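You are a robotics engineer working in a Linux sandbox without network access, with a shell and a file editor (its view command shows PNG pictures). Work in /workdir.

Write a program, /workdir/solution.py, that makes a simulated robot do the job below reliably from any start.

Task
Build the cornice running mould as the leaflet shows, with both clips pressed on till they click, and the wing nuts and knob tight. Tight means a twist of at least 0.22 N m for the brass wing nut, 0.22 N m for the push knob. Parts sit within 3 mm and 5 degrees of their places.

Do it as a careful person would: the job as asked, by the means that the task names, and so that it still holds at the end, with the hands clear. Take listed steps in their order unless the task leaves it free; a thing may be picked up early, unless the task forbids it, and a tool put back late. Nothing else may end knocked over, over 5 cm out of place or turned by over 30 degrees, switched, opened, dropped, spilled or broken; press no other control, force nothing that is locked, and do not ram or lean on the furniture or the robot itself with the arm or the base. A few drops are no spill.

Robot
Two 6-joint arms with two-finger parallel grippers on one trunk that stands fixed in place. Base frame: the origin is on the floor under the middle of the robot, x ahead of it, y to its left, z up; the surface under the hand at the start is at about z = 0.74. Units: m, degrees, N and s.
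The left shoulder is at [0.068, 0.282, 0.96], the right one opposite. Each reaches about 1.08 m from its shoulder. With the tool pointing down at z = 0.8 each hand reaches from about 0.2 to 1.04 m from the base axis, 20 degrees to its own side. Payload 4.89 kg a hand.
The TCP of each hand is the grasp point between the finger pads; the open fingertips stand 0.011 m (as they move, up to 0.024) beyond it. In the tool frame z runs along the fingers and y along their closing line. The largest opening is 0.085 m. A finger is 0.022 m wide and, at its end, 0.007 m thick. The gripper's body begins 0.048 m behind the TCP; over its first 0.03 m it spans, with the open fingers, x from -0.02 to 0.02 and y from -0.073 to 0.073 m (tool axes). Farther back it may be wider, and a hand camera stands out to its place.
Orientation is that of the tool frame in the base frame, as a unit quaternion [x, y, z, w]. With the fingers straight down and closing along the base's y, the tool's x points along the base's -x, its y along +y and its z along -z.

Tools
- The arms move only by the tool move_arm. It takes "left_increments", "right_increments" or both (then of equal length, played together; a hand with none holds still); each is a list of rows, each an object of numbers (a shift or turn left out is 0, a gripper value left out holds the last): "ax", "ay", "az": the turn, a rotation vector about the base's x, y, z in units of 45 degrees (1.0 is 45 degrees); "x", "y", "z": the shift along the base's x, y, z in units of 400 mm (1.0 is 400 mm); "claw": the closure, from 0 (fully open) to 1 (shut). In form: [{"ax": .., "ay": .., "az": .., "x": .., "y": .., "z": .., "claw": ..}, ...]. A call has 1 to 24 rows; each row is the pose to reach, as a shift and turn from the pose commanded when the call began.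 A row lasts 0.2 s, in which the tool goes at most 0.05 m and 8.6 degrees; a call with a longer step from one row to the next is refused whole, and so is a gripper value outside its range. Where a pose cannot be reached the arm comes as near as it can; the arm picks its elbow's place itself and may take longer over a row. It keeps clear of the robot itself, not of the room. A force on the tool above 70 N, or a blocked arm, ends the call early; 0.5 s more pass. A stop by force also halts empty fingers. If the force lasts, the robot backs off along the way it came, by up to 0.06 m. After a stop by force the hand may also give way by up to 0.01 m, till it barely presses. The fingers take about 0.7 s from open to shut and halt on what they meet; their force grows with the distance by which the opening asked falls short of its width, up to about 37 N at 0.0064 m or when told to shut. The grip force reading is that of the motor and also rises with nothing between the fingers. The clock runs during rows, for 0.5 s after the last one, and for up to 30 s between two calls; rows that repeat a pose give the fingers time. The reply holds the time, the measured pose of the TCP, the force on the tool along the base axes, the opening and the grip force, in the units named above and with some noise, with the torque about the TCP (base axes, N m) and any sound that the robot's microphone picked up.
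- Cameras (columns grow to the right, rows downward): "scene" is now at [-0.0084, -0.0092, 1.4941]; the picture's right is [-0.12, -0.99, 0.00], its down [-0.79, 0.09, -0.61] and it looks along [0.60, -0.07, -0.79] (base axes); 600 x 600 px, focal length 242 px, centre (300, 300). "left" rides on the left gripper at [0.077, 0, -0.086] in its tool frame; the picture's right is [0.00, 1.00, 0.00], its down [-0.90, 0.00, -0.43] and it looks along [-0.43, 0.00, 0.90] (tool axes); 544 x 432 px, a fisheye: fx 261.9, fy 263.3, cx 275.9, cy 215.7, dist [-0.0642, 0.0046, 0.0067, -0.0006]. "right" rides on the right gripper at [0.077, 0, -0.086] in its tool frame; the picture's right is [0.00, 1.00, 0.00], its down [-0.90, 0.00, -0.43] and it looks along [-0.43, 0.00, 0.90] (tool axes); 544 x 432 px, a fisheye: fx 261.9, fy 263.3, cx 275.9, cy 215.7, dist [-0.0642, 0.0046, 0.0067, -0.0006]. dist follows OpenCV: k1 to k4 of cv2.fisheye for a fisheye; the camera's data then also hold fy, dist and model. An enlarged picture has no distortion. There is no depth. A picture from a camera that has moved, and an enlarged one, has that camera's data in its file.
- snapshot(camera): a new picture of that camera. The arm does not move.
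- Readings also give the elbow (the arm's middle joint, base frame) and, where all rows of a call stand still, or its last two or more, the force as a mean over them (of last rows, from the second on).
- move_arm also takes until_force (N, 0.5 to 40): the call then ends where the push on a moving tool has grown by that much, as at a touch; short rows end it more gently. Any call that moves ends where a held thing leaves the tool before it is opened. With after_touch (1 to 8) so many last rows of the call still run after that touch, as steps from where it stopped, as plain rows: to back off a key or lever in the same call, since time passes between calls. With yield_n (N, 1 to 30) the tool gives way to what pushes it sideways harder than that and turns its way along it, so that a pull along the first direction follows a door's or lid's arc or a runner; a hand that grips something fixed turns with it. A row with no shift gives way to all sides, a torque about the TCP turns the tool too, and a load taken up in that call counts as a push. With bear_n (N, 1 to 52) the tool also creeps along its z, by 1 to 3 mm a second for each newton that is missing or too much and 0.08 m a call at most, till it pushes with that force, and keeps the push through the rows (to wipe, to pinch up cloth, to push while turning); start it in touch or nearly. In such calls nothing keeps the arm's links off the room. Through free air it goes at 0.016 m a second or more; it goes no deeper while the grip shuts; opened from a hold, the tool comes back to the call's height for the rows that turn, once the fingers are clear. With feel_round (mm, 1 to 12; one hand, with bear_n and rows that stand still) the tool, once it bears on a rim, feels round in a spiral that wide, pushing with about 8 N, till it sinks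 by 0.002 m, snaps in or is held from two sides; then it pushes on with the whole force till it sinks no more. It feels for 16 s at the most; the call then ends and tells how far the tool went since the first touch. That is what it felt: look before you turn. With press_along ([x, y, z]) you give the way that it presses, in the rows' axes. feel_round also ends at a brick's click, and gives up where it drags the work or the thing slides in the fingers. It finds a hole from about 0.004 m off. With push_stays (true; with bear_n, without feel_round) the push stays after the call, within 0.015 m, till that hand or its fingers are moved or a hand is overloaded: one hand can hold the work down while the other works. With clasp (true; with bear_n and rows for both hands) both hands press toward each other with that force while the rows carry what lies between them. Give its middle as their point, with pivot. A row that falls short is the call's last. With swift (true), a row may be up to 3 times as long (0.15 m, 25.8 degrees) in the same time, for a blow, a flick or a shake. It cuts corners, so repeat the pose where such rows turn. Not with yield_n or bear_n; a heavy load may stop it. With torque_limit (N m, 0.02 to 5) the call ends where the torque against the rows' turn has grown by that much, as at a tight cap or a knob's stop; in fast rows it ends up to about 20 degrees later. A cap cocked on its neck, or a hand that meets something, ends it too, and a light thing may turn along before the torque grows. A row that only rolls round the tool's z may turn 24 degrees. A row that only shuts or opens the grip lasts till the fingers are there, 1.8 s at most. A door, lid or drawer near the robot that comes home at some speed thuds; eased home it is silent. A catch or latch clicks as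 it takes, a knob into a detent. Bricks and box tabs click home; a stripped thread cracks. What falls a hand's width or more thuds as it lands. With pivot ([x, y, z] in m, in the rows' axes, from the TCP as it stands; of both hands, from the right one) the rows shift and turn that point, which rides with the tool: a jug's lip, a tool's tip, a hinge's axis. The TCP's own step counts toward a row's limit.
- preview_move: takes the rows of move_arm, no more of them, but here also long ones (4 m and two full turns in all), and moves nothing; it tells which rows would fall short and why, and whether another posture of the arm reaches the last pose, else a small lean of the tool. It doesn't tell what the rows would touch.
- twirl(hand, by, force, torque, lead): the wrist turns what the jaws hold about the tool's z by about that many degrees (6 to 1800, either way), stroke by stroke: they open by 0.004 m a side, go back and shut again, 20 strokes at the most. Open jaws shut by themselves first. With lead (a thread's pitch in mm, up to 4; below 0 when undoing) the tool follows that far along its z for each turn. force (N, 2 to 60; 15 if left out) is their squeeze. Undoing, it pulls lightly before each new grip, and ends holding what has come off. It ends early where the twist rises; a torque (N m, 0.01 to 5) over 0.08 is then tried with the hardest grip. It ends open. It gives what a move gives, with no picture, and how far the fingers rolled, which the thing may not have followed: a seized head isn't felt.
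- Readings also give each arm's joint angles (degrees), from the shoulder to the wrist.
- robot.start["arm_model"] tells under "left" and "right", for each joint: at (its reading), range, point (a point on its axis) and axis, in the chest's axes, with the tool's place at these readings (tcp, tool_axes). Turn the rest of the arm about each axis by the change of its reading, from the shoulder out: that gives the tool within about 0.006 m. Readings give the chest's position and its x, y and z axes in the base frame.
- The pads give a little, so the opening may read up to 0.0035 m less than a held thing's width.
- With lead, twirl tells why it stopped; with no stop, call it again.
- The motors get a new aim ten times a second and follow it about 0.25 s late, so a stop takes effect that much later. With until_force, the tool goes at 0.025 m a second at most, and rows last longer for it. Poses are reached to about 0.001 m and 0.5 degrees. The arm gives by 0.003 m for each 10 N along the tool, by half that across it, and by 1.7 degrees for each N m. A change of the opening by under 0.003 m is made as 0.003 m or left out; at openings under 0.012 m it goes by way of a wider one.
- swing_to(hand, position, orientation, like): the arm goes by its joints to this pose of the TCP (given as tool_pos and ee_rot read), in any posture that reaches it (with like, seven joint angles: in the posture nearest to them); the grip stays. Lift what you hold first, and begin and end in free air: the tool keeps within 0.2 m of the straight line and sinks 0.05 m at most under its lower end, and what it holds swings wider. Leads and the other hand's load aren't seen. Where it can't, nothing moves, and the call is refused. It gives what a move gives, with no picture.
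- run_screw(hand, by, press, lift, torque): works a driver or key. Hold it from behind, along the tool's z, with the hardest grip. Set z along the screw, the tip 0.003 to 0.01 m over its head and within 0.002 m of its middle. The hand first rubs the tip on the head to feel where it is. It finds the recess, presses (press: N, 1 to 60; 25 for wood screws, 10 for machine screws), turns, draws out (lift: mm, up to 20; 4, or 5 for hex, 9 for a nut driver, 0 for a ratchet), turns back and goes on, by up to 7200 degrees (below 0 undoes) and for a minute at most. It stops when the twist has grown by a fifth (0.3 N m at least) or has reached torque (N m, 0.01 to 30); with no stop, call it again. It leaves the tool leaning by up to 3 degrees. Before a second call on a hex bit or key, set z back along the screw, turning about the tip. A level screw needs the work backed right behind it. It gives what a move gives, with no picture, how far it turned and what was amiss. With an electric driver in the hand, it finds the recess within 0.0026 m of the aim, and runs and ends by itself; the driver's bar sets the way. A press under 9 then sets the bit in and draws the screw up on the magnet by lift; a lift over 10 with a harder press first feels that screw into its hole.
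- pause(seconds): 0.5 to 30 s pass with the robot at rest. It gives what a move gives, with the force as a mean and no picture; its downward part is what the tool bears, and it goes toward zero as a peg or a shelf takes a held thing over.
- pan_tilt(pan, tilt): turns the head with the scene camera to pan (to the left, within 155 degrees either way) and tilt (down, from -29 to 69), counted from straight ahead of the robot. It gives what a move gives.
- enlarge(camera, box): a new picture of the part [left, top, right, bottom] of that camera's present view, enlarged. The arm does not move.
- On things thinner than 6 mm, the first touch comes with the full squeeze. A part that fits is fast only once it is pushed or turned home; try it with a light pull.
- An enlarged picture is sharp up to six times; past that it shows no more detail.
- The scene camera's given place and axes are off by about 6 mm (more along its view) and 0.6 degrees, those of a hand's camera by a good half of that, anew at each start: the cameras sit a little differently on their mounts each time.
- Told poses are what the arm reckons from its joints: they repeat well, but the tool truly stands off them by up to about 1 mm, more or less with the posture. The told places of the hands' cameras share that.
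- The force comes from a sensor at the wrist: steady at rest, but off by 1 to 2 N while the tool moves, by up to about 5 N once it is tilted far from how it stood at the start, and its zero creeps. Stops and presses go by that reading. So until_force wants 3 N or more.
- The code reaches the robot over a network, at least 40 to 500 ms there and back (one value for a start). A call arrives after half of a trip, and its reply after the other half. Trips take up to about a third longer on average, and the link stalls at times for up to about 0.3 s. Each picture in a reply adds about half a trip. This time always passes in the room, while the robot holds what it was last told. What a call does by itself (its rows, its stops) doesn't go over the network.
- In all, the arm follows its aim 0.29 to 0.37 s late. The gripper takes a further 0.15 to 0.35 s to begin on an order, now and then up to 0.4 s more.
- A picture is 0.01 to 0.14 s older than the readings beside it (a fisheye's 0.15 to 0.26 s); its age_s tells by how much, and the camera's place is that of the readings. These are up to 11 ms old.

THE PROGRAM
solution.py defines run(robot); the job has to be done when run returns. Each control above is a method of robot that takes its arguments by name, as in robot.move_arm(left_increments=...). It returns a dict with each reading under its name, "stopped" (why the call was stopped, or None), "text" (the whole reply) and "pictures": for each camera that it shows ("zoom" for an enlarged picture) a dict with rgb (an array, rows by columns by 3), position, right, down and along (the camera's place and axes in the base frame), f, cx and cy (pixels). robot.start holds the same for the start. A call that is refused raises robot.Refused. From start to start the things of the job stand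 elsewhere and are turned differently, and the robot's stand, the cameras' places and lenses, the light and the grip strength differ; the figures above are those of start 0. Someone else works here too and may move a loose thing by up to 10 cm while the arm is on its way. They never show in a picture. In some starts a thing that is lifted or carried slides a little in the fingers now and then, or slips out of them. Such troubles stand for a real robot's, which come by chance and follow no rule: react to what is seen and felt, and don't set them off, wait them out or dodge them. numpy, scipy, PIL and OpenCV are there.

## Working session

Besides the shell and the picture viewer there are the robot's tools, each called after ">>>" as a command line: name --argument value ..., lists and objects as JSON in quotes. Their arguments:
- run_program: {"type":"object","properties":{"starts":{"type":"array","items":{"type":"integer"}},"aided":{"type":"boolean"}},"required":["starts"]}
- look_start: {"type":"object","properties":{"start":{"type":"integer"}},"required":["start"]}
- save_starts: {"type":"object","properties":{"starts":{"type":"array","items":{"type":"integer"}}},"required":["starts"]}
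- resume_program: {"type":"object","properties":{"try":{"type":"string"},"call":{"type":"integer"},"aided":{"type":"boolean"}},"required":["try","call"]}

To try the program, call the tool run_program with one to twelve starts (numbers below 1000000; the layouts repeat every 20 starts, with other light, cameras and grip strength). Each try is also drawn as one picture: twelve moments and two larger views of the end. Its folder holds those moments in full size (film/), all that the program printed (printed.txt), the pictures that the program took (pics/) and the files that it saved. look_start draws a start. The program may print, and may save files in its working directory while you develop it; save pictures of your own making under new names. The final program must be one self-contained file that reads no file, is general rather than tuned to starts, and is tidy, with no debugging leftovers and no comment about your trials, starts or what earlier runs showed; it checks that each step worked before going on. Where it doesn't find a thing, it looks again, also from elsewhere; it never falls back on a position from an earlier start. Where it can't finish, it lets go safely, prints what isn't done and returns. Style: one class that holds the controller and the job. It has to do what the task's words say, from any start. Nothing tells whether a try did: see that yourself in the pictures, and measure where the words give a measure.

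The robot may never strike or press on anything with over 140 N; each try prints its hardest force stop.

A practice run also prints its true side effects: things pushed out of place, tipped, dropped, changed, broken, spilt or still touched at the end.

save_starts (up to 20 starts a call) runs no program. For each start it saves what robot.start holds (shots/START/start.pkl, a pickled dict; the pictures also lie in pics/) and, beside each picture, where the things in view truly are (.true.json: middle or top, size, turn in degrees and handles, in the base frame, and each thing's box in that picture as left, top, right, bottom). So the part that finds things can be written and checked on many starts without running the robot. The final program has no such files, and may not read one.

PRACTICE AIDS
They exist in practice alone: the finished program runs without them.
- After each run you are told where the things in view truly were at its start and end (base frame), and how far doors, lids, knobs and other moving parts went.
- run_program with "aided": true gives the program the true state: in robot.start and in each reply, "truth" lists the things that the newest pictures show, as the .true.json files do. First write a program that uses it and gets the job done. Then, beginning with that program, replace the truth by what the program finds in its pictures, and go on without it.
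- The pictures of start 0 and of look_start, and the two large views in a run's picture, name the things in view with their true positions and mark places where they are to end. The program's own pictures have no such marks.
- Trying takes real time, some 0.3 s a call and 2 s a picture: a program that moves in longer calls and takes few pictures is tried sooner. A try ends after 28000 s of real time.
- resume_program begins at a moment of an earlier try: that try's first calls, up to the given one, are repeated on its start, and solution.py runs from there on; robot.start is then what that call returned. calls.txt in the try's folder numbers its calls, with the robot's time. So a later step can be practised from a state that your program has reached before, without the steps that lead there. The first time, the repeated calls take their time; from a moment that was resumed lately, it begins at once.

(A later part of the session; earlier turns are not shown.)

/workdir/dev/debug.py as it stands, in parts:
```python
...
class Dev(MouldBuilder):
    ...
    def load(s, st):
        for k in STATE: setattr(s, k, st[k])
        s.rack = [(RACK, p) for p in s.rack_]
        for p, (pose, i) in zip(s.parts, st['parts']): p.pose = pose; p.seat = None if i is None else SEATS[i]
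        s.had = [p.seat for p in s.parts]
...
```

```bash
cd /workdir && cat src/a_geometry.py src/b_parts.py
```

```text
"""Builds the cornice running mould with two arms, guided by the hands' cameras and by touch.

Lengths are in millimetres and angles in degrees; a pose is a 4 x 4 matrix. The mould's frame
lies on the bench under the middle of the slipper: x runs to the green stud, y along the stock.
"""
import functools
import itertools
from types import SimpleNamespace

import cv2
import numpy as np
from scipy import ndimage
from scipy.spatial import ConvexHull
from scipy.spatial.transform import Rotation

X, Y, Z = np.eye(3)
BENCH, BENCH_FRONT = 740.0, 195.0
HANDS = ("left", "right")


# ---------------------------------------------------------------------------- poses

def shift(x=0.0, y=0.0, z=0.0):
    pose = np.eye(4)
    pose[:3, 3] = x, y, z
    return pose


def turn(axis, angle=1.0):
    pose = np.eye(4)
    pose[:3, :3] = cv2.Rodrigues(np.radians(angle) * np.asarray(axis, float))[0]
    return pose


def on_bench(x, y, yaw=0.0):
    return shift(x, y, BENCH) @ turn(Z, yaw)


def inverse(pose):
    return np.linalg.inv(pose)


def apply(pose, points):
    return np.asarray(points, float) @ pose[:3, :3].T + pose[:3, 3]


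def turn_between(start, end):
    """The rotation vector, in the base's axes, that takes one pose's axes to another's."""
    return Rotation.from_matrix(end[:3, :3] @ start[:3, :3].T).as_rotvec(degrees=True)


def difference(start, end):
    """The distance and the angle between two poses."""
    return length(end[:3, 3] - start[:3, 3]), length(turn_between(start, end))


def heading(vector):
    return np.degrees(np.arctan2(vector[1], vector[0]))


def lean(pose):
    """The angle between a pose's z and the upright."""
    return np.degrees(np.arccos(np.clip(pose[2, 2], -1, 1)))


def length(vectors):
    return np.linalg.norm(vectors, axis=-1)


def unit(vectors):
    return vectors / (length(vectors)[..., None] + 1e-12)


def wrap(angle):
    return (angle + 180.0) % 360.0 - 180.0


DOWN = turn(Y, 180)


# ---------------------------------------------------------------------------- shapes

def box(xs, ys, zs):
    return np.array(list(itertools.product(xs, ys, zs)), float)


def lathe(profile, x=0.0, y=0.0, sides=24):
    """The corners of a round solid with a profile of (radius, height) pairs."""
    angles = np.arange(sides) * 2 * np.pi / sides
    return np.array([(x + r * np.cos(a), y + r * np.sin(a), z)
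                     for r, z in profile for a in angles])


def sheet(thickness, outline):
    """The corners of an upright plate with an outline of (y, z) pairs."""
    return np.array([(x, y, z) for x in (-thickness / 2, thickness / 2) for y, z in outline])


def edge_samples(a, b, normal_1, normal_2, spacing):
    """Rows of (point, direction, normal, normal) along the edge from a to b."""
    count = max(1, int(round(length(b - a) / spacing)))
    return [(a + (b - a) * (i + 0.5) / count, unit(b - a), normal_1, normal_2)
            for i in range(count)]


def circle(radius, x, y, z, normal=Z):
    """Edge samples of a level rim or painted ring."""
    angles = np.linspace(0, 2 * np.pi, int(12 + 2 * radius), endpoint=False)
    return [((x + radius * np.cos(a), y + radius * np.sin(a), z), (-np.sin(a), np.cos(a), 0),
             normal, normal) for a in angles]


def bore(radius, x, y, height):
    return circle(radius, x, y, height) + circle(radius, x, y, 0, -Z)


def shape(solids, marks=(), spacing=2.5):
    """A union of convex solids, each given by its corners, with the edges that may show."""
    hulls = [ConvexHull(corners) for corners in solids]
    planes = [np.unique(hull.equations.round(5), axis=0) for hull in hulls]
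    rows = []
    for i, hull in enumerate(hulls):
        samples = []
        for face, neighbours in enumerate(hull.neighbors):
            for k, other in enumerate(neighbours):
                normals = hull.equations[[face, other], :3]
                if face < other and normals[0] @ normals[1] < 0.9999:
                    a, b = hull.points[np.delete(hull.simplices[face], k)]
                    samples += edge_samples(a, b, *normals, spacing)
        samples = np.array(samples)
        for faces in planes[:i] + planes[i + 1:]:
            samples = samples[(samples[:, 0] @ faces[:, :3].T + faces[:, 3]).max(1) > 0.01]
        rows += list(samples)
    edges = np.array(rows + list(marks), float)
    fold = (edges[:, 2] * edges[:, 3]).sum(1)
    corners = np.vstack(solids)
    middle = (corners.min(0) + corners.max(0)) / 2
    return SimpleNamespace(solids=solids, planes=planes, edges=edges, corners=corners,
                           sharp=(fold < 0.8) | (fold > 0.9999), middle=middle,
                           radius=length(corners - middle).max())


def gap_to(form, pose, points):
    """About how far each point lies outside a shape (below zero inside it)."""
    local = apply(inverse(pose), points)
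    return np.min([(local @ faces[:, :3].T + faces[:, 3]).max(1) for faces in form.planes], 0)


def hidden(points, eye, things, margin=-0.1):
    """Which points are covered, as seen from the eye, by any of the (shape, pose) things."""
    covered = np.zeros(len(points), bool)
    for form, pose in things:
        into = inverse(pose)
        start, origin = apply(into, points), apply(into, eye)
        near = length(np.cross(unit(start - origin), form.middle - origin)) < form.radius + 5
        for faces in form.planes if near.any() else ():
            out = start[near] @ faces[:, :3].T + faces[:, 3] - margin
            rate = (origin - start[near]) @ faces[:, :3].T + 1e-9
            enter = np.where(rate < 0, -out / rate, 0).max(1)
            leave = np.where(rate > 0, -out / rate, 1).min(1)
            covered[near] |= enter < leave
    return covered


# ---------------------------------------------------------------------------- the kit

STUD_X, STUD_Y = 115.0, 115.0
DOWEL_X = (-21.4, 32.75)
PLATE_TOP = 85.0


def peg(x, y, bottom, top):
    return lathe([(4, bottom), (4, top - 2.5), (2.6, top)], x, y, sides=16)


def notched(thickness, near, far, top):
    """The part of a plate that straddles the slipper."""
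    legs = [[(end, 8), (39.2 * side, 8), (37.7 * side, 11), (37.7 * side, 20), (end, 20)]
            for side, end in ((-1, near), (1, far))]
    body = [(near, 20), (far, 20), (far, top), (near, top)]
    return [sheet(thickness, outline) for outline in (body, *legs)]


def arch(thickness, underside):
    """The part of a plate that reaches out from the slipper, over an underside of (y, z)."""
    return [sheet(thickness, [(a, low), (b, next_low), (b, PLATE_TOP), (a, PLATE_TOP)])
            for (a, low), (b, next_low) in zip(underside, underside[1:]) if b > a]


def clip_marks():
    """The rims of the two orange patches on the stock."""
    top = PLATE_TOP + 0.1
    return [row for y in (61, 77, 160, 176)
            for row in edge_samples(np.array([-5, y, top]), np.array([5, y, top]), Z, Z, 1.5)]


WING = [(6, 2.5), (16, 5), (21, 12), (20, 19), (14.3, 20), (6, 10.5)]
SHAPES = {
    "slipper": shape(
        [box((-140, 140), (-37.5, 37.5), (0, 20)), peg(-STUD_X, 0, 20.1, 111),
         peg(STUD_X, 0, 20.1, 121), *(peg(x, y, 20.1, 50) for x in DOWEL_X for y in (-20, 20))],
        circle(18, -STUD_X, 0, 20.1) + circle(18, STUD_X, 0, 20.1), spacing=4),
    "cheek block": shape([box((-15, 15), (-32, 32), (0, 40))],
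                         bore(4.5, 0, -20, 40) + bore(4.5, 0, 20, 40)),
    "stock": shape(
        notched(12, -55, 49, PLATE_TOP) + [peg(0, STUD_Y, PLATE_TOP + 0.1, 119)]
        + arch(12, [(49, 57), (74.5, 54.5), (165, 12), (165, 0), (185, 0)]), clip_marks(), 4),
    "zinc profile": shape(
        notched(2.4, -55, 51.5, PLATE_TOP)
        + arch(2.4, [(51.5, 52), (65, 52), (65, 46), (80, 45.5), (116, 22.5), (131, 21.5),
                     (131, 16), (148, 12), (155, 4), (165, 4), (165, 0), (185, 0)]), spacing=4),
    "packing piece": shape(notched(8, -52, 52, 98), spacing=3),
    "clip": shape([box((-10.4, 10.4), (-10.7, 10.7), (14.3, 21.6)),
                   box((-10.4, -8), (-10.8, 10.8), (0, 14.3)),
                   box((8, 10.4), (-10.8, 10.8), (0, 14.3))], spacing=1.5),
    "red pillar": shape([lathe([(12, 0), (12, 65)], sides=32)], bore(4.5, 0, 0, 65)),
    "green pillar": shape([lathe([(12, 0), (12, 75)], sides=32)], bore(4.5, 0, 0, 75)),
    "brace": shape([box((-94.3, 94.3), (-12, 12), (0, 10))],
                   bore(5.1, -81.3, 0, 10) + bore(5.1, 81.3, 0, 10), spacing=3.5),
    "wing nut": shape([lathe([(8, 0), (8, 11)], sides=32),
                       *(apply(turn(Z, angle), sheet(4, WING)) for angle in (90, -90))],
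                      bore(4.3, 0, 0, 11), spacing=1.5),
    "knob": shape([lathe([(12, 17), (19, 24.5), (19, 40.5), (12, 47)], sides=12),
                   lathe([(12, 0), (12, 17)], sides=24)], circle(4.3, 0, 0, 0, -Z), spacing=2),
}
RACK = shape([box((-31, 31), (-66, 196), (-12, 0)), box((-26, 26), (-36, 36), (0, 58))],
             spacing=50)
ZONE = shape([box((-160, 160), (-68, 68), (0, 10)),
              np.vstack([box((-165, 165), (-68, 60), (0, 10)), box((-40, 50), (212,), (0, 10))])],
             spacing=50)


def make_kind(name, count, colour, repeat, grips, tips=(), reversible=False, raised=0.0):
    """What is known of a kind of part.

    colour gives the ranges of its hue and saturation and its least brightness against the
    bench; it looks the same when turned by repeat. Each grip is a point between the pads, the
    fingers' turn about the upright and the width. tips are the turns with which it may lie.
    """
    form = SHAPES[name]
    rests = [turn(*tip) @ shift(*-form.middle) for tip in ((Z, 0), *tips)]
    rests = [shift(z=-apply(rest, form.corners)[:, 2].min()) @ rest for rest in rests]
    rests[0] = shift(z=raised) @ rests[0]
    spins = [turn(Z, angle) for angle in range(0, 360, repeat or 30)]
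    flip = shift(*form.middle) @ turn(X, 180) @ shift(*-form.middle)
    return SimpleNamespace(name=name, form=form, count=count, colour=colour, repeat=repeat,
                           grips=grips, rests=rests, spins=spins,
                           twins=spins + [flip @ spin for spin in spins] * reversible)


WOOD, BROWN = (18, 75, 0.08, 0.85, 0.9), (-8, 27, 0.22, 1.1, 0)
FLAT = ((Y, 90), (Y, -90))
PLATES = ("stock", "zinc profile", "packing piece")
KINDS = {kind.name: kind for kind in (
    make_kind("slipper", 1, WOOD, 360, [((x, 0, 12), 0, 75) for x in (0, 8, -8)]),
    make_kind("stock", 1, WOOD, 360, [((0, 64, 62), 90, 12)], FLAT, raised=12),
    make_kind("packing piece", 1, (34, 68, 0.45, 1.1, 0), 180,
              [((0, 0, z), 90, 8) for z in (83, 95)], FLAT[:1], raised=20),
    make_kind("zinc profile", 1, None, 360, [((0, 62, z), 90, 2.4) for z in (73, 88)], FLAT,
              raised=12),
    make_kind("brace", 2, BROWN, 180, [((x, 0, 10.5), 0, 24) for x in (0, 15, -15, 30, -30)],
              [(X, 90)], True),
    make_kind("cheek block", 2, BROWN, 180, [((0, 0, 20), 90, 30), ((0, 0, 20), 0, 64)],
              [(Y, 90), (X, 90)], True),
    make_kind("red pillar", 1, (-18, 11, 0.33, 1.1, 0), 0,
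              [((0, 0, z), 0, 24) for z in (48, 58, 36, 24)], [(Y, 90), (Y, 78)], True),
    make_kind("green pillar", 1, (80, 182, 0.17, 1.1, 0), 0,
              [((0, 0, z), 0, 24) for z in (58, 68, 44, 28)], [(Y, 90), (Y, 78)], True),
    make_kind("knob", 1, (-400, 400, -1, 0.42, 1.45), 30, [((0, 0, 32), 15, 38)],
              [(X, 180), (X, 74)]),
    make_kind("clip", 2, (4, 42, 0.28, 1.1, 0.7), 180,
              [((0, 0, 11), 90, 20.8), ((0, 0, 11), 0, 22)], [(X, 180), (Y, 90), (X, 90)]),
    make_kind("wing nut", 2, (25, 72, 0.15, 1.1, 0.1), 180,
              [((0, 0, 10.5), 0, 16), ((0, 0, 15), 90, 42)], [(X, 108)]))}


def make_seat(name, title, place, rise, base="slipper"):
    """A part's place on the slipper or the stock, and how far above it the part first enters."""
    return SimpleNamespace(name=name, title=title, place=place, rise=rise, base=base)


SEATS = (
    make_seat("cheek block", "red side's cheek block", shift(DOWEL_X[0], 0, 20), 30),
    make_seat("cheek block", "green side's cheek block", shift(DOWEL_X[1], 0, 20), 30),
    make_seat("stock", "stock", shift(0.4), 12),
    make_seat("zinc profile", "zinc profile", shift(7.8), 12),
    make_seat("packing piece", "packing piece", shift(13.2), 12),
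    make_seat("clip", "inner clip", shift(1.3, 69, 71), 14, "stock"),
    make_seat("clip", "outer clip", shift(1.3, 168, 71), 14, "stock"),
    make_seat("red pillar", "red pillar", shift(-STUD_X, 0, 20), 91),
    make_seat("green pillar", "green pillar", shift(STUD_X, 0, 20), 101),
    make_seat("brace", "red side's brace", shift(-STUD_X, 0, 85), 34),
    make_seat("brace", "green side's brace", shift(STUD_X, 0, 95), 26),
    make_seat("wing nut", "red side's wing nut", shift(-STUD_X, 0, 95), 16),
    make_seat("wing nut", "green side's wing nut", shift(STUD_X, 0, 105), 16),
    make_seat("knob", "knob", shift(0, STUD_Y, 105), 14, "stock"))


# ---------------------------------------------------------------------------- the hand and arm

FULL_OPENING = 85.3
WRIST = 242.0


def fingertip(opening):
    """How far the fingertips stand beyond the TCP."""
    return float(np.interp(opening, (0, 10, 21, 32, 43, 54, 64, 75, 85),
                           (24.0, 24.4, 24.3, 23.6, 22.2, 20.2, 17.8, 14.6, 11.0)))


def hand_solids(opening):
    """The gripper and its camera as convex solids in the tool's frame; the pads come first."""
    half, tip = opening / 2, fingertip(opening)
    elbow = 63 + opening / 8
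    finger = [box((-11, 11), (half, half + 7), (tip - 38, tip)),
              box((-8, 8), (half + 7, half + 13.5), (tip - 42, tip - 6.5)),
              box((-18, 18), (half + 1, half + 30), (tip - 55, tip - 39)),
              np.vstack([box((-18, 18), (half + 1, half + 30), (tip - 55,)),
                         box((-18, 18), (6, elbow), (-62, -90))])]
    return [solid * (1, side, 1) for solid in finger for side in (-1, 1)] + [
        box((-20, 20), (-35, 35), (-90, -48)), lathe([(30, -80), (40, -97), (40, -190)], sides=8),
        box((-56, -30), (-18, 18), (-126, -82)), box((38, 97), (-15, 15), (-128, -84))]


@functools.lru_cache(None)
def hand_cover(opening):
    """What of the hand its own camera sees."""
    return shape(hand_solids(opening)[:-1], spacing=50)


@functools.lru_cache(None)
def hand_points(opening):
    """Points all over the hand's surface."""
    points = []
    for corners in hand_solids(opening):
        faces = ConvexHull(corners).equations
        spacing = 5 if corners[:, 2].max() > -20 else 10
        grid = box(*(np.linspace(low, high, int((high - low) / spacing) + 2)
                     for low, high in zip(corners.min(0), corners.max(0))))
        depth = (grid @ faces[:, :3].T + faces[:, 3]).max(1)
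        points += [corners, grid[(depth < 0.1) & (depth > -4)]]
    return np.vstack(points)


def make_arm(model, chest):
    """The six moving joints of an arm, in the base frame."""
    moving = [i for i, (low, high) in enumerate(model["range"]) if high > low]
    tool = shift(*1000 * np.array(model["tcp"]))
    tool[:3, :3] = Rotation.from_matrix(np.array(model["tool_axes"]).T).as_matrix()
    return SimpleNamespace(
        moving=moving, tool=chest @ tool, at=np.array(model["at"])[moving],
        limits=np.array(model["range"])[moving],
        points=apply(chest, 1000 * np.array(model["point"])[moving]),
        axes=np.array(model["axis"])[moving] @ chest[:3, :3].T)


def forward(arm, angles):
    """The tool's pose, and a point and the axis of each joint."""
    chain, points, axes = np.eye(4), [], []
    for point, axis, angle in zip(arm.points, arm.axes, angles - arm.at):
        points.append(apply(chain, point))
        axes.append(chain[:3, :3] @ axis)
        chain = chain @ shift(*point) @ turn(axis, angle) @ shift(*-point)
    return chain @ arm.tool, np.array(points), np.array(axes)


def solve_arm(arm, goal, margin=0.0):
    """The joint angles that reach a pose with a margin to their ends, or None."""
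    swing = heading(goal[:3, 3] - arm.points[0]) - heading(arm.tool[:3, 3] - arm.points[0])
    angles = arm.at + np.eye(6)[0] * swing * arm.axes[0, 2]
    for _ in range(25):
        tool, points, axes = forward(arm, angles)
        miss = np.concatenate([goal[:3, 3] - tool[:3, 3], 4 * turn_between(tool, goal)])
        if length(miss) < 0.2:
            angles[5] = wrap(angles[5])
            free = (angles > arm.limits[:, 0] + margin) & (angles < arm.limits[:, 1] - margin)
            return angles if free.all() else None
        rates = np.hstack([np.radians(np.cross(axes, tool[:3, 3] - points)), 4 * axes]).T
        step = np.linalg.solve(rates.T @ rates + 0.02 * np.eye(6), rates.T @ miss)
        angles = angles + step * min(1, 30 / abs(step).max())
    return None
```

```bash
cd /workdir && cat dev/debug.py dev/lib.py build.py ed.py dl.sh er.sh; ls runs | tail -40
```

```text
# ======== development only ========
import pickle, sys, time, traceback, os
np.set_printoptions(precision=1, suppress=True, linewidth=200)
cv2.setNumThreads(1)
LOG = open('dev.txt', 'w'); ME = [None]
def log(*a):
    m = ME[0]; print(f"[{m.ncall} {m.reading['clock']:.0f}s]", *a, file=LOG, flush=True)
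def fmt(p): return 'None' if p is None else f"({p[0,3]:.1f},{p[1,3]:.1f},{p[2,3]-BENCH:.1f} y{heading(p[:3,0]):.1f} l{lean(p):.1f})"
NAMES = {id(f): n for n, f in SHAPES.items()}
_fit = fit; FITS = []
def fit(views, pieces, pose, play, others=(), reach=4.0, frame=None, mount_play=(0,) * 6):
    r = _fit(views, pieces, pose, play, others, reach, frame, mount_play)
    who = sys._getframe(1).f_code.co_name
    if who not in ('sightings', '<genexpr>', 'best_face') and ME[0] is not None:
        form = pieces[0][0]; R = np.eye(3) if frame is None else frame[:3, :3]
        d = (apply(r.pose, form.middle) - apply(pose, form.middle)) @ R
        log(f"   fit#{len(FITS)} {who} {NAMES[id(form)]} s{r.support:.2f}/{r.weakest:.2f} n{r.count} d{d} r{turn_between(pose, r.pose) @ R}")
        FITS.append(dict(views=[(v.id, v.pose) for v in views], name=NAMES[id(form)], start=pose, pose=r.pose, play=play, reach=reach, frame=frame, mount=r.mount,
                         others=[(NAMES.get(id(f), 'rack'), p) for f, p in others]))
    return r
STATE = 'aim hand mounts rack_ clutter site mould_lost'.split()
class Dev(MouldBuilder):
    def __init__(s, robot):
        s.ncall = 0; s.views = []; ME[0] = s
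        if 'arm_model' not in robot.start: robot.start['arm_model'] = pickle.loads(ARM)
        super().__init__(robot)
    def call(s, control, **kw):
        s.ncall += 1
        r = super().call(control, **kw)
        extra = {k: v for k, v in r.items() if not k.startswith(('left_', 'right_', 'chest', 'head', 'stopped', 'left joints', 'right joints')) and k not in ('text', 'clock', 'pictures', 'truth')}
        opts = {k: v for k, v in kw.items() if 'increments' not in k}
        if control == 'preview_move':
            if 'short' in r['text']: log('  preview', r['text'][:200])
        elif 'left_tool_pos' in r and (extra or r['stopped'] or control != 'move_arm' or set(opts) - {'until_force'}):
            h = s.hand
            log(f"  {control} {opts} {fmt(s.tool() @ DOWN)} F{r[h+'_wrist_force']} M{r[h+'_moment']} o{s.opening():.1f}", (r['stopped'] or '')[:150].replace('the force on the tool changed by as much as was asked; the commanded pose now lies on the row', 'touch').split("'s line")[0].split(" by the amount asked")[0], extra or '')
        return r
    def view_of(s, picture, camera):
        v = super().view_of(picture, camera); v.id = len(s.views)
        s.views.append((dict(picture, rgb=cv2.imencode('.png', np.asarray(picture['rgb']))[1]), camera, s.tool() if camera == s.hand else None, s.opening(), v.pose, s.ncall))
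        return v
    def save(s, tag):
        s.rack_ = [p for _, p in s.rack]
        st = {k: getattr(s, k, None) for k in STATE}
        st['parts'] = [(p.pose, None if p.seat is None else [i for i, x in enumerate(SEATS) if x is p.seat][0]) for p in s.parts]
        pickle.dump(st, open(f'state_{s.ncall}.pkl', 'wb'))
    def load(s, st):
        for k in STATE: setattr(s, k, st[k])
        s.rack = [(RACK, p) for p in s.rack_]
        for p, (pose, i) in zip(s.parts, st['parts']): p.pose = pose; p.seat = None if i is None else SEATS[i]
        s.had = [p.seat for p in s.parts]
    def survey(s):
        if RESUME: return s.load(pickle.loads(RESUME))
        super().survey()
        for p in s.parts: log('  found', p.kind.name, fmt(p.pose))
        for c, m in s.mounts.items(): log('  mount', c, m[:3, 3], turn_between(np.eye(4), m))
    def fit_part(s, seat):
        if any(x is seat for x in getattr(s, 'had', ())): return
        if seat.title == STOP_AT: raise KeyboardInterrupt
        log('STEP', seat.title); s.save(seat.title)
        return super().fit_part(seat)
    def set_out(s):
        if s.stock.seat: return
        s.save('set_out'); return super().set_out()
def traced(name, show):
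    def method(s, *a, **k):
        try: r = getattr(MouldBuilder, name)(s, *a, **k)
        except RuntimeError as e:
            if not getattr(e, 'told', 0): log('!!', name, e); e.told = 1
            raise
        log(' ' + name, show(s, r, *a, **k)); return r
    if hasattr(MouldBuilder, name): setattr(Dev, name, method)
traced('plan', lambda s, r, part, *a, **k: f"{part.kind.name} {fmt(part.pose)} -> " + ('None' if r is None else f"{r.hand} c{r.cost:.1f} w{r.width} o{r.pick.opening:.0f} {fmt(r.pick.tool @ DOWN)} {fmt(r.place.tool @ DOWN)}"))
traced('take', lambda s, r, part, o: f"{part.kind.name} {r} o{s.opening():.1f}")
traced('choose_site', lambda s, r: fmt(r))
traced('put_down', lambda s, r, end: fmt(end.pose))
traced('search', lambda s, r, parts, *a, **k: [(p.kind.name, fmt(p.pose)) for p in parts])
traced('line_up', lambda s, r, seat, *a: f"{a} err {s.tool()[:3,3] - s.over(seat, *a)[:3,3]}")
traced('enter', lambda s, r, *a: r)
traced('push_home', lambda s, r, seat, *a: f"short {s.rise_over(seat):.1f}")
for _n in ('follow', 'feel', 'fetch', 'set_aside', 'find', 'calibrate'):
    def _mk(name):
        def method(s, *a, **k):
            try: return getattr(MouldBuilder, name)(s, *a, **k)
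            except RuntimeError as e:
                if not getattr(e, 'told', 0): log('!!', name, e, fmt(s.tool() @ DOWN), fmt(a[0][-1] @ DOWN) if name == 'follow' else ''); e.told = 1
                raise
        setattr(Dev, name, method)
    _mk(_n)
def _wind(s, part, angles, **k):
    r = MouldBuilder.wind(s, part, angles, **k)
    if len(angles) == 2: s.tw = getattr(s, 'tw', []) + [s.twist()]
    return r
Dev.wind = _wind
traced('tighten', lambda s, r, part: f"turned {part.turned:.0f} idle {s.twist()} {s.__dict__.pop('tw', [])}")
traced('tamp', lambda s, r, part, f: f"{part.kind.name} proud {r:.1f}")
traced('start_nut', lambda s, r, seat: f"rise {s.rise_over(seat):.1f} hold {s.hold[:3,3]}")
for _n in ('inspect', 'place', 'settle_plate', 'snap_clip'): _mk(_n)
KIND = {'mould slipper':'slipper','cheek block':'cheek block','mould stock':'stock','zinc cornice profile':'zinc profile','packing piece':'packing piece','red pillar':'red pillar','green pillar':'green pillar','brace':'brace','saddle clip':'clip','brass wing nut':'wing nut','push knob':'knob'}
def judge(d):
    if 'truth' not in d.robot.start: return
    T = [t for t in d.robot.snapshot(camera='scene')['truth'] if t['name'] in KIND]
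    P = [(KIND[t['name']], shift(*1000 * np.array(t['centre'])) @ turn(Z, t['yaw']), t['tilt']) for t in T]
    M = [p for n, p, _ in P if n == 'slipper'][0] @ shift(*-SHAPES['slipper'].middle); M[2, 3] = BENCH
    out = []
    for seat in SEATS:
        place = seat.place if seat.base == 'slipper' else SEATS[2].place @ seat.place
        if seat.name == 'brace': place = shift(place[0, 3] / 2, 57.5, place[2, 3]) @ turn(Z, -45 * np.sign(place[0, 3]))
        want = place @ shift(*SHAPES[seat.name].middle); rep = KINDS[seat.name].repeat
        c = [((inverse(M) @ p)[:3, 3] - want[:3, 3], heading((inverse(M @ want) @ p)[:3, 0]), t) for n, p, t in P if n == seat.name]
        if not c: out.append(f'{seat.title} unseen'); continue
        e, y, t = min(c, key=lambda c: length(c[0])); y = 0 if seat.name in NUTS or not rep else (y + rep / 2) % rep - rep / 2
        log('TRUE', seat.title, e, f'yaw {y:.0f} tilt {t}')
        if length(e) > 2.2 or abs(y) > 3 or t > 3: out.append(f'{seat.title} {e} y{y:.0f} t{t}')
    print('JUDGE', '; '.join(out[:4]) or 'ok')
#EXTRA
def run(robot):
    d = Dev(robot); t0 = time.process_time()
    try: d.build()
    except KeyboardInterrupt: pass
    except Exception: print(traceback.format_exc()[-900:]); log(traceback.format_exc())
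    try: judge(d)
    except Exception: log(traceback.format_exc())
    log('END cpu', round(time.process_time() - t0))
    pickle.dump((d.views, FITS), open('log.pkl', 'wb')); d.save('end')
import pickle,time,sys,glob,json,os
exec(compile(''.join(open(_f).read() for _f in sorted(glob.glob('/workdir/src/[a-z]_*.py'))),'/workdir/solution.py','exec'))
sys.path.insert(0,'/workdir')
from tools import montage
np.set_printoptions(precision=2,suppress=True,linewidth=170)
KIND={'mould slipper':'slipper','cheek block':'cheek block','mould stock':'stock','zinc cornice profile':'zinc profile','packing piece':'packing piece','red pillar':'red pillar','green pillar':'green pillar','brace':'brace','saddle clip':'clip','brass wing nut':'wing nut','push knob':'knob'}
def true_things(T):
    out=[]
    for t in T:
        if t['name'] in KIND:
            k=KIND[t['name']]
            out.append((k,shift(*1000*np.array(t['centre']))@turn(Z,t['yaw'])@shift(*-SHAPES[k].middle),t['tilt']))
    return out
def draw(v,things,scale=1.5,col=(0,255,0),gamma=1):
    im=cv2.resize((255*(v.rgb[...,::-1].clip(0,255)/255)**gamma).astype('u1'),None,fx=scale,fy=scale,interpolation=cv2.INTER_CUBIC)
    for f,p in things:
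        e=visible_edges(v,f,p,things)
        for u in (project(v,apply(p,e[:,0]))+.5)*scale-.5:
            x,y=np.round(u).astype(int); im[y:y+1+(scale>2),x:x+1+(scale>2)]=col
    return im
def load8(s):
    log=pickle.load(open(f'/workdir/runs/008_start{s}/log.pkl','rb')); V=[]
    for tag,cam,pic,T,tool,op in log:
        v=make_view(pic,cam); v.tag=tag; v.tool=tool
        if tool is not None: v.covers=[(hand_cover(round(op)),tool)]
        V.append(v)
    return V,true_things(log[0][3])
def form_of(n): return RACK if n=='rack' else SHAPES[n]
class Run:
    def __init__(s,name):
        s.dir=sorted(glob.glob(f'/workdir/runs/*{name}'))[-1]; s.V,s.F=pickle.load(open(s.dir+'/log.pkl','rb'))
    def view(s,i,pose=None):
        pic,cam,tool,op,p,call=s.V[i]; v=make_view(dict(pic,rgb=cv2.imdecode(pic['rgb'],1)),cam); v.pose=p if pose is None else pose; v.tool=tool; v.call=call; v.id=i; v.opening=op
        if tool is not None: v.covers=[(hand_cover(round(op)),tool)]
        return v
    def fit(s,k):
        f=SimpleNamespace(**s.F[k]); f.views=[s.view(*a) for a in f.views]; f.form=SHAPES[f.name]; f.others=[(form_of(n),p) for n,p in f.others]; return f
    def show(s,k,which=-1,size=500,gamma=.6,start=True):
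        f=s.fit(k); v=moved_view(f.views[which],f.mount)
        return overlay(v,f.form,[(f.start,(0,0,255))]*start+[(f.pose,(0,255,0))],f.others,size,gamma,f'#{k}')
def overlay(v,form,poses,others=(),size=500,gamma=.6,text=''):
    u=project(v,apply(poses[-1][0],form.corners)).clip(0,544); c=(u.min(0)+u.max(0))/2; w=np.ptp(u,axis=0).max()*1.15+30; k=size/w
    M=np.array([[k,0,size/2-k*c[0]],[0,k,size/2-k*c[1]]])
    im=cv2.warpAffine((255*(v.rgb[...,::-1].clip(0,255)/255)**gamma).astype('u1'),M,(size,size),flags=cv2.INTER_CUBIC)
    for p,col in poses:
        e=visible_edges(v,form,p,others)
        for x,y in np.round(project(v,apply(p,e[:,0]))*k+M[:,2]).astype(int):
            if 0<=x<size and 0<=y<size: im[y:y+2,x:x+2]=col
    cv2.putText(im,text,(4,18),0,.6,(0,255,255),1); return im
def builder(R,call=None):
    fs=sorted(glob.glob(R.dir+'/state_*.pkl'),key=lambda f:int(f.split('_')[-1][:-4])); fs=[f for f in fs if call is None or int(f.split('_')[-1][:-4])<=call]
    st=pickle.load(open(fs[-1],'rb'))
    class Rb: start=pickle.load(open('/workdir/shots/0/start.pkl','rb'))
    m=MouldBuilder(Rb)
    for k,v in st.items():
        if k!='parts': setattr(m,k,v)
    for p,(pose,i) in zip(m.parts,st['parts']): p.pose=pose; p.seat=None if i is None else SEATS[i]
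    m.rack=[(RACK,p) for p in st['rack_']]; m.use=lambda h:setattr(m,'hand',h); m.passable=lambda *g:True
    return m
def first_state(R): return min(int(f.split('_')[-1][:-4]) for f in glob.glob(R.dir+'/state_*.pkl'))
def survey_views(R,m):
    ids=[i for i,v in enumerate(R.V) if v[1]=='scene' and v[5]<=first_state(R)][-4:]
    V=[R.view(i) for i in ids]; V=V[1:]+V[:1]
    for v in V: v.pose=v.told@m.mounts['scene']
    return V
def plan_view(V,maps=()):
    im=np.zeros(GRID.shape[:2]+(3,),np.float32)
    for v in V[::-1]:
        px=project(v,GRID); ok=in_picture(v,px); im[ok]=sample(v.rgb,px)[ok]
    im=(255*(im[...,::-1].clip(0,255)/255)**.6).astype('u1').copy()
    for c,col in maps: cv2.drawContours(im,cv2.findContours(np.uint8(c>0),cv2.RETR_LIST,cv2.CHAIN_APPROX_NONE)[0],-1,col,1)
    return im[::-1,::-1][40:]
"""build.py [final] [stop=TITLE] [resume=runs/X/state_N.pkl] [extra=file]"""
import sys,glob
o=dict(a.split('=',1) if '=' in a else (a,1) for a in sys.argv[1:])
s=''.join(open(f).read() for f in sorted(glob.glob('/workdir/src/[a-z]_*.py')))
if 'final' not in o:
    d=open('/workdir/dev/debug.py').read()
    if 'extra' in o: d=d.replace('#EXTRA',open(o['extra']).read())
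    import pickle; arm=pickle.dumps(pickle.load(open("/workdir/shots/0/start.pkl","rb"))["arm_model"])
    s+=d+f"\nARM={arm!r}\nSTOP_AT={o.get('stop')!r}\nRESUME={open(o['resume'],'rb').read() if 'resume' in o else None!r}\n"
open('/workdir/solution.py','w').write(s); compile(s,'solution.py','exec')
import glob
def sub(old,new,n=1):
    hits=[f for f in sorted(glob.glob('/workdir/src/[a-z]_*.py'))+['/workdir/dev/debug.py'] if old in open(f).read()]
    assert len(hits)==1,(hits,old[:60]); s=open(hits[0]).read(); assert n==0 or s.count(old)==n,(s.count(old),old[:60])
    open(hits[0],'w').write(s.replace(old,new))
def fn(name,new):
    """replace a whole function or method (name like '    def foo' or 'def foo')"""
    import re
    ind=len(name)-len(name.lstrip())
    for f in sorted(glob.glob('/workdir/src/[a-z]_*.py')):
        L=open(f).read().split('\n')
        for i,l in enumerate(L):
            if l.startswith(name+'('):
                j=i+1
                while j<len(L) and (not L[j].strip() or len(L[j])-len(L[j].lstrip())>ind): j+=1
                if new.strip():
                    while not L[j-1].strip(): j-=1
                    L[i:j]=new.strip('\n').split('\n')
                else: L[i:j]=[]
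                open(f,'w').write('\n'.join(L)); return
    raise KeyError(name)
#!/bin/bash
# dl.sh RUN [FROM] [TO]: short dev log
d=$(ls -d /workdir/runs/*$1 | tail -1)
sed -n "/${2:-.}/,/${3:-END}/p" $d/dev.txt | grep -v "${X:-fit#}" | sed 's/stopped in row//; s/move_arm//; s/until_force//; s/ hand)//' | cut -c1-${W:-170}
#!/bin/bash
# er.sh RUN [before] [max]: context of setbacks
d=$(ls -d /workdir/runs/*$1 | tail -1)
grep -v "${X:-fit#\|line_up\|found\|mount\|TRUE}" $d/dev.txt | grep -m ${3:-1} -B${2:-4} "${P:-!!}" | sed "s/stopped in row//; s/move_arm//; s/'until_force': //; s/'torque_limit': //; s/ hand)//; s/  */ /g" | cut -c1-${W:-190}
001_start0
003_start0
004_start0
005_start0
006_start0
007_start0
008_start20
008_start21
008_start22
008_start23
008_start24
008_start26
008_start27
008_start29
008_start31
008_start33
008_start34
008_start37
009_start6
010_start4
011_start4
012_start4
013_start4
014_start4
015_start4
016_start4
017_start23
017_start4
018_start20
018_start21
018_start22
018_start26
018_start27
018_start29
018_start31
018_start4
```

```bash
cd /workdir && cat src/c_vision.py src/d_finding.py
```

```text
# ---------------------------------------------------------------------------- cameras

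def make_view(picture, camera):
    """A picture with its lens and its camera's pose (x right, y down, z along the view)."""
    told = np.eye(4)
    axes = np.array([picture["right"], picture["down"], picture["along"]], float).T
    told[:3, :3] = Rotation.from_matrix(axes).as_matrix()
    told[:3, 3] = 1000 * np.array(picture["position"], float)
    focal = np.array([picture["f"], picture.get("fy", picture["f"])], float)
    return SimpleNamespace(
        camera=camera, told=told, pose=told, focal=focal, covers=[], cache={},
        centre=np.array([picture["cx"], picture["cy"]], float) - 0.5,
        fisheye=picture["dist"] if picture.get("model") == "fisheye" else None,
        rgb=cv2.GaussianBlur(np.asarray(picture["rgb"], np.float32), (0, 0), 0.6))


def distort(view, angle):
    return angle * (1 + sum(k * angle ** (2 * i + 2) for i, k in enumerate(view.fisheye)))


def project(view, points):
    local = (np.asarray(points, float) - view.pose[:3, 3]) @ view.pose[:3, :3]
    if view.fisheye is None:
        scale = 1 / np.maximum(local[..., 2], 1e-3)
    else:
        aside = length(local[..., :2]) + 1e-9
        scale = distort(view, np.minimum(np.arctan2(aside, local[..., 2]), 1.6)) / aside
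    return local[..., :2] * scale[..., None] * view.focal + view.centre


def camera_rays(view, pixels):
    """The unit rays through some pixels, in the camera's axes."""
    flat = (np.asarray(pixels, float) - view.centre) / view.focal
    depth = np.ones(flat.shape[:-1])
    if view.fisheye is not None:
        angles = np.linspace(0, 1.6, 800)
        angle = np.interp(length(flat), distort(view, angles), angles)
        flat, depth = unit(flat) * np.sin(angle)[..., None], np.cos(angle)
    return unit(np.concatenate([flat, np.asarray(depth)[..., None]], -1))


def at_height(view, pixels, height):
    """Where the rays through some pixels meet a level plane."""
    rays = camera_rays(view, pixels) @ view.pose[:3, :3].T
    reach = (height - view.pose[2, 3]) / np.minimum(rays[..., 2], -1e-3)
    return view.pose[:3, 3] + rays * reach[..., None]


def in_picture(view, pixels, border=4):
    size = np.array(view.rgb.shape[1::-1])
    inside = ((pixels > border) & (pixels < size - 1 - border)).all(-1)
    if view.fisheye is not None:
        inside &= length((pixels - view.centre) / view.focal) < 0.97
    return inside


def sample(image, pixels, mode=cv2.INTER_LINEAR):
    """The image's values at an array of pixels."""
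    grid = np.asarray(pixels, np.float32).reshape(len(pixels), -1, 2)
    values = cv2.remap(image, grid, None, mode, borderMode=cv2.BORDER_REPLICATE)
    return values.reshape(pixels.shape[:-1] + image.shape[2:])


# ---------------------------------------------------------------------------- fitting edges

def outline_edges(view, form, pose):
    """The edge samples of a shape that face a camera, in the shape's own frame."""
    eye = view.pose[:3, 3]
    sight = unit(apply(inverse(pose), eye) - form.edges[:, 0])
    facing = np.einsum("nkj,nj->nk", form.edges[:, 2:], sight)
    outline = (facing[:, 0] > 0) != (facing[:, 1] > 0)
    edges = form.edges[outline | (form.sharp & (facing.min(1) > 0.12)), :2]
    return edges[~hidden(apply(pose, edges[:, 0]), eye, [(form, pose)])]


def visible_edges(view, form, pose, others=()):
    """Those of them that show in the picture."""
    edges = outline_edges(view, form, pose)
    points = apply(pose, edges[:, 0])
    return edges[in_picture(view, project(view, points))
                 & ~hidden(points, view.pose[:3, 3], others)
                 & ~hidden(points, view.pose[:3, 3], view.covers, margin=1.5)]


def edge_lines(view, pose, edges):
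    """The pixel, direction and normal of each edge sample in the picture."""
    pixels = project(view, apply(pose, edges[:, 0]))
    along = unit(project(view, apply(pose, edges[:, 0] + 0.1 * edges[:, 1])) - pixels)
    return pixels, along, along[:, ::-1] * (1, -1)


def edge_maps(view):
    """For each of twelve directions, how clearly an edge with that normal shows at each pixel."""
    if "edges" not in view.cache:
        smooth = cv2.GaussianBlur(view.rgb, (0, 0), 0.6)
        dx, dy = (cv2.Sobel(smooth, cv2.CV_32F, *order, scale=1 / 8) for order in ((1, 0), (0, 1)))
        xx, yy, xy = (dx * dx).sum(2), (dy * dy).sum(2), (dx * dy).sum(2)
        power = np.hypot(xx - yy, 2 * xy) / (3 + 0.06 * length(smooth)) ** 2
        clarity = power / (0.4 + 0.5 * power + 0.5 * cv2.dilate(power, np.ones((3, 3))))
        angle = np.arctan2(2 * xy, xx - yy)
        view.cache["edges"] = np.array([
            255 * clarity * np.maximum(0, np.cos(angle - k * np.pi / 6)) ** 2 for k in range(12)
        ]).astype(np.uint8)
    return view.cache["edges"]


def edge_scores(maps, pixels, across, radius):
    """How well edge samples lie on the edge maps, for each shift up to the radius."""
    layers = np.round(np.arctan2(across[:, 1], across[:, 0]) * 12 / np.pi).astype(int) % 12
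    total = np.zeros((2 * radius + 1, 2 * radius + 1), np.float32)
    for layer, (u, v) in zip(layers, np.round(pixels).astype(int).tolist()):
        left, top = max(0, radius - u), max(0, radius - v)
        window = maps[layer, v - radius + top:v + radius + 1, u - radius + left:u + radius + 1]
        total[top:top + window.shape[0], left:left + window.shape[1]] += window
    return total / (255 * len(pixels))


def peak(scores):
    """The shift with the best score, and that score."""
    row, column = np.unravel_index(scores.argmax(), scores.shape)
    return np.array([column, row]) - len(scores) // 2, scores[row, column]


def best_shift(view, lines, radius):
    """The shift of the picture that lays some edge lines best on its edges."""
    pixels, _, across = (np.vstack(column) for column in zip(*lines))
    rows, columns = np.mgrid[-radius:radius + 1, -radius:radius + 1]
    nearness = 1 - 0.15 * (rows ** 2 + columns ** 2) / radius ** 2
    scores = cv2.GaussianBlur(edge_scores(edge_maps(view), pixels, across, radius), (0, 0), 0.8)
    return peak(scores * nearness)[0]


def seek_edges(view, pixels, along, across, reach):
    """Looks for each edge within reach (pixels) across it.

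    Gives the plane through the camera and the edge found, how far off it lay and how clear it is.
    """
    steps = np.arange(-np.ceil(reach) - 2, np.ceil(reach) + 2.1, 0.5)
    line = pixels[:, None] + steps[:, None] * across[:, None]
    profile = sum(sample(view.rgb, line + k * along[:, None], cv2.INTER_CUBIC)
                  for k in (-1.5, 0, 1.5)) / 3
    slope = length(profile[:, 2:] - profile[:, :-2])
    contrast = (slope / (3 + 0.06 * length(profile[:, 1:-1])))[:, 1:-1]
    before, here, after = slope[:, :-2], slope[:, 1:-1], slope[:, 2:]
    clarity = np.where((here > before) & (here >= after), contrast ** 2 / (0.5 + contrast ** 2), 0)
    best = (clarity * np.exp(-0.5 * (steps[2:-2] / reach) ** 2)).argmax(1)
    pick = np.arange(len(best)), best
    bend = np.minimum(before[pick] - 2 * here[pick] + after[pick], -1e-6)
    offset = steps[2:-2][best] + np.clip(0.25 * (before[pick] - after[pick]) / bend, -0.25, 0.25)
    found = pixels + offset[:, None] * across
    planes = unit(np.cross(camera_rays(view, found - along), camera_rays(view, found + along)))
    return planes, offset, clarity[pick]


def nudge(frame, step):
    """The motion by a step (shift, then rotation vector) given in a frame."""
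    return frame @ shift(*step[:3]) @ turn(step[3:]) @ inverse(frame)


def leverage(frame, points, normals):
    """How far points move along their normals for each unit of a step in a frame."""
    arms = np.cross(points - frame[:3, 3], normals)
    return np.hstack([normals @ frame[:3, :3], np.radians(arms @ frame[:3, :3])])


def fit(views, pieces, pose, play, others=(), reach=4.0, frame=None, mount_play=(0,) * 6):
    """Moves a rigid group of (shape, place) pieces till its edges lie on those in the views.

    play tells how far the group may be off along and about the axes of the frame (level, at
    its middle, if left out). With mount_play, the camera's place on its mount is fitted too.
    Gives the pose, the mount's correction, and the number of edge samples and their share found.
    """
    if frame is None:
        frame = shift(*apply(pose @ pieces[0][1], pieces[0][0].middle))
    scale = np.concatenate([play, mount_play])
    state, start, mount = np.zeros(12), pose, np.eye(4)
    for stage, width in enumerate((3, 3, 2.5, 2, 1.5, 1.5)):
        normal, pull, found = np.eye(12), -state, []
        moved = [moved_view(view, mount) for view in views]
        placed = [(form, pose @ place) for form, place in pieces]
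        if stage in (0, 2):
            shown = [[visible_edges(view, *piece, placed[:i] + placed[i + 1:] + list(others))
                      for i, piece in enumerate(placed)] for view in moved]
        for view, groups in zip(moved, shown):
            groups = [(at, edges) for (_, at), edges in zip(placed, groups) if len(edges)]
            if not groups:
                continue
            points = np.vstack([apply(at, edges[:, 0]) for at, edges in groups])
            lines = [edge_lines(view, *group) for group in groups]
            pixels, along, across = (np.vstack(column) for column in zip(*lines))
            density = view.focal[0] / length(points - view.pose[:3, 3])
            grain = max(1.0, 0.25 * np.median(density))
            if stage == 0:
                pixels = pixels + best_shift(view, lines, int(reach * np.median(density)) + 1)
            span = width * grain
            planes, offset, clarity = seek_edges(view, pixels, along, across, span)
            normals = planes @ view.pose[:3, :3].T * density[:, None]
            miss = ((points - view.pose[:3, 3]) * normals).sum(1)
            rates = scale * np.hstack([leverage(frame, points, normals),
                                       -leverage(view.pose, points, normals)])
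            weight = clarity ** 2 / (1 + (offset / (0.5 * span)) ** 2) ** 2 / span ** 2
            normal += rates.T @ (rates * weight[:, None])
            pull -= rates.T @ (weight * miss)
            found.append(clarity * np.exp(-0.5 * (offset / grain) ** 2))
        state = state + np.linalg.solve(normal, pull)
        pose = nudge(frame, (state * scale)[:6]) @ start
        mount = nudge(np.eye(4), (state * scale)[6:])
    count = sum(map(len, found))
    return SimpleNamespace(pose=pose, mount=mount, count=count,
                           support=sum(map(sum, found)) / max(count, 20),
                           weakest=min((share.mean() for share in found), default=0))


def moved_view(view, mount):
    return SimpleNamespace(**{**vars(view), "pose": view.pose @ mount})


# ---------------------------------------------------------------------------- finding parts

CELL = 2.0
GRID = np.stack(np.meshgrid(np.arange(170, 800, CELL), np.arange(-630, 630, CELL), BENCH,
                            indexing="ij"), -1)[:, :, 0]
COARSE = GRID[::2, ::2]
FLOORS = (0, 12, 20, 60)
FLAT_PLAY = (5, 5, 0, 0, 0, 5)
RANGE_PLAY = (0, 0, 1, 0, 0, 0)


def within(values, low, high, softness):
    return np.clip(np.minimum(values - low, high - values) / softness + 0.5, 0, 1)


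def bench_colour(view):
    pixels = project(view, GRID[15:-80:4, 90:-90:4])
    shown = in_picture(view, pixels) & (sample(silhouette(view, view.covers), pixels) == 0)
    return 1 + np.median(sample(view.rgb, pixels)[shown] if shown.any() else view.rgb[0], axis=0)


def tones(view):
    """The hue, the saturation and the brightness against the bench of each pixel."""
    if "tones" not in view.cache:
        hue, saturation, value = cv2.split(cv2.cvtColor(view.rgb, cv2.COLOR_RGB2HSV))
        view.cache["tones"] = (hue + 90) % 360 - 90, saturation, value / bench_colour(view).max()
    return view.cache["tones"]


def colour_map(view, colour):
    """How well each pixel has a colour; a light colour may also be washed out by glare."""
    hue, saturation, brightness = tones(view)
    match = (within(hue, *colour[:2], 6) * within(saturation, *colour[2:4], 0.1)
             * within(brightness, colour[4], 99, 0.1 + 0.6 * colour[4]))
    glare = within(view.rgb[..., :2].min(2), 215, 999, 30) * (colour[4] > 0)
    return np.maximum(match, 0.9 * glare)


def standing_out(view, ground):
    """How much each pixel differs in colour from most of those in a mask."""
    hue, saturation, _ = tones(view)
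    return np.clip(np.hypot((hue - np.median(hue[ground])) / 10,
                            (saturation - np.median(saturation[ground])) / 0.2) - 0.5, 0, 1)


def silhouette(view, things, margin=0):
    """The pixels that some (shape, pose) things cover."""
    mask = np.zeros(view.rgb.shape[:2], np.uint8)
    for form, pose in things:
        for corners in form.solids:
            pixels = project(view, apply(pose, corners)).clip(-2000, 2000).round()
            cv2.fillConvexPoly(mask, cv2.convexHull(pixels.astype(np.int32)), 1)
    return cv2.dilate(mask, np.ones((2 * margin + 1, 2 * margin + 1), np.uint8))


def on_grid(view, image, grid):
    """An image's values at a grid of points; zero outside the picture."""
    pixels = project(view, grid)
    return sample(np.float32(image), pixels) * in_picture(view, pixels)


def blobs(chart, size, count):
    """The places and turns where a chart over the bench best shows a patch of a given size."""
    half = int(max(size) / 4 / CELL) + 5
    dx, dy = 2 * CELL * np.mgrid[-half:half + 1, -half:half + 1]
    yaws = np.linspace(0, 180, 1 + int(abs(size[0] - size[1]) / 4), endpoint=False)
    responses = []
    for c, s in zip(np.cos(np.radians(yaws)), np.sin(np.radians(yaws))):
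        out = np.maximum(abs(c * dx + s * dy) - size[0] / 2, abs(c * dy - s * dx) - size[1] / 2)
        patch, ring = out < 1, (out > 6) & (out < 16)
        responses.append(cv2.filter2D(chart, -1, patch / patch.sum() - 0.8 * ring / ring.sum()))
    best, found = np.max(responses, 0), []
    while len(found) < count and best.max() > 0.08:
        cell = np.unravel_index(best.argmax(), best.shape)
        found.append((*COARSE[cell][:2], yaws[np.argmax([r[cell] for r in responses])]))
        best[length(COARSE - COARSE[cell]) < max(22, 0.25 * max(size))] = 0
    return found


def colour_match(view, colours, form, pose):
    """How well a shape's silhouette holds a colour that its surroundings lack."""
    inside = silhouette(view, [(form, pose)])
    ring = silhouette(view, [(form, pose)], 7) - silhouette(view, [(form, pose)], 3)
    return cv2.mean(colours, inside)[0] - 0.6 * cv2.mean(colours, ring)[0]


def best_match(view, form, poses, reach):
    """Of some poses, each free to slide by the reach, the one that lies best on edges."""
    if "wide edges" not in view.cache:
        view.cache["wide edges"] = np.array([
            layer // 2 + cv2.dilate(layer, np.ones((3, 3))) // 2 for layer in edge_maps(view)])
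    best = 0, poses[0]
    for pose in poses:
        edges = visible_edges(view, form, pose)
        if len(edges) > 20:
            middle = apply(pose, form.middle)
            radius = int(reach * view.focal[0] / length(middle - view.pose[:3, 3])) + 1
            pixels, _, across = edge_lines(view, pose, edges)
            step, score = peak(edge_scores(view.cache["wide edges"], pixels, across, radius))
            if score > best[0]:
                there = at_height(view, project(view, middle) + step, middle[2])
                best = score, shift(*there - middle) @ pose
    return best[1]


def sightings(view, kind, rests, colours, known):
    """The (score, pose) of each place in a view that looks like a kind of part."""
    found = []
    for rest in rests:
        corners = apply(rest, kind.form.corners)
        size = np.ptp(corners, axis=0)
        grid = COARSE + Z * np.median(apply(rest, kind.form.solids[0])[:, 2])
        chart = on_grid(view, colours, grid) * (unit(view.pose[:3, 3] - grid)[..., 2] > 0.68)
        for x, y, yaw in blobs(chart, size[:2], 4 + int(400 / size.max())):
            span = 360 if lean(rest) > 1 else max(kind.repeat, 1)
            turns = np.arange(0, span, 15 if size.max() < 50 else 10)
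            if size.max() > 100:
                turns = np.add.outer(np.arange(0, span, 180), np.arange(-6, 7, 1.5)).ravel()
            poses = [on_bench(x, y, yaw + angle) @ rest for angle in turns]
            pose = best_match(view, kind.form, poses, 8 + 0.12 * size.max())
            tilt = 8 * (lean(rest) > 1)
            result = fit([view], [(kind.form, np.eye(4))], pose, (4, 4, 0, tilt, tilt, 6), known, 2,
                         mount_play=(3, 3, 6, 0, 0, 0))
            shown = result.count / max(len(outline_edges(view, kind.form, result.pose)), 1)
            match = max(colour_match(view, colours, kind.form, result.pose), 0)
            found.append((result.support * (match * min(shown, 1)) ** 0.5, result.pose))
    return found


def green_end_ahead(view, pose):
    """The slipper's pose, turned round if its red and green discs show the other way about."""
    def redness(x):
        ring = project(view, apply(pose, lathe([(12, 20)], x)))
        red, green, _ = np.median(sample(view.rgb, ring), axis=0)
        return (red + 1) / (green + 1)

    return pose @ turn(Z, 180 * (redness(STUD_X) > redness(-STUD_X)))


def best_face(views, form, pose, others):
    """The best fit of a shape that is nearly a cube, out of all its quarter turns."""
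    fits = []
    for spin in Rotation.create_group("O").as_rotvec(degrees=True):
        turned = pose @ shift(*form.middle) @ turn(spin) @ shift(*-form.middle)
        fits.append(fit(views, [(form, np.eye(4))], turned, FLAT_PLAY, others, 1.5,
                        mount_play=RANGE_PLAY))
    return max(fits, key=lambda result: result.support + 0.02 * (lean(result.pose) < 5)
               - difference(pose, result.pose)[1] / 10000)


def settled(form, pose):
    """The nearest pose in which a part lies square on the bench, the rack or the mould."""
    axes = np.vstack([pose[:3, :3].T, -pose[:3, :3].T])
    up, middle = axes[axes[:, 2].argmax()], apply(pose, form.middle)
    pose = nudge(shift(*middle), np.append((0, 0, 0), np.degrees(np.cross(up, Z)))) @ pose
    lowest = apply(pose, form.corners)[:, 2].min() - BENCH
    return shift(z=min(np.subtract(FLOORS, lowest), key=abs)) @ pose
```

```bash
cd /workdir && ls shots | head -30; python3 - <<'E'
import json,glob
from collections import defaultdict
D=defaultdict(list)
for s in range(20):
    fs=glob.glob(f'/workdir/shots/{s}/pics/*scene*.true.json')
    if not fs: print(s,'none'); continue
    T=json.load(open(fs[0]))
    T=T if isinstance(T,list) else T.get('things',T)
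    for t in T:
        D[t['name']].append((s,t))
for n,l in D.items():
    t=l[0][1]; print(n,len(l),{k:t[k] for k in t if k in('size',)})
E
```

```text
0
1
10
11
12
13
14
15
16
17
18
19
2
3
4
5
6
7
8
9
mould slipper 20 {'size': [0.28, 0.075, 0.121]}
cheek block 40 {'size': [0.03, 0.064, 0.04]}
mould stock 20 {'size': [0.012, 0.24, 0.119]}
zinc cornice profile 20 {'size': [0.002, 0.24, 0.085]}
packing piece 20 {'size': [0.008, 0.104, 0.09]}
red pillar 20 {'size': [0.024, 0.024, 0.065]}
brace 40 {'size': [0.189, 0.024, 0.01]}
green pillar 20 {'size': [0.024, 0.024, 0.075]}
saddle clip 40 {'size': [0.021, 0.022, 0.022]}
brass wing nut 40 {'size': [0.042, 0.016, 0.02]}
push knob 20 {'size': [0.038, 0.038, 0.047]}
running mould leaflet 15 {'size': [0.42, 0.193, 0.265]}
carton leaflet 4 {'size': [0.42, 0.193, 0.265]}
rosette 1 {'size': [0.052, 0.052, 0.022]}
```

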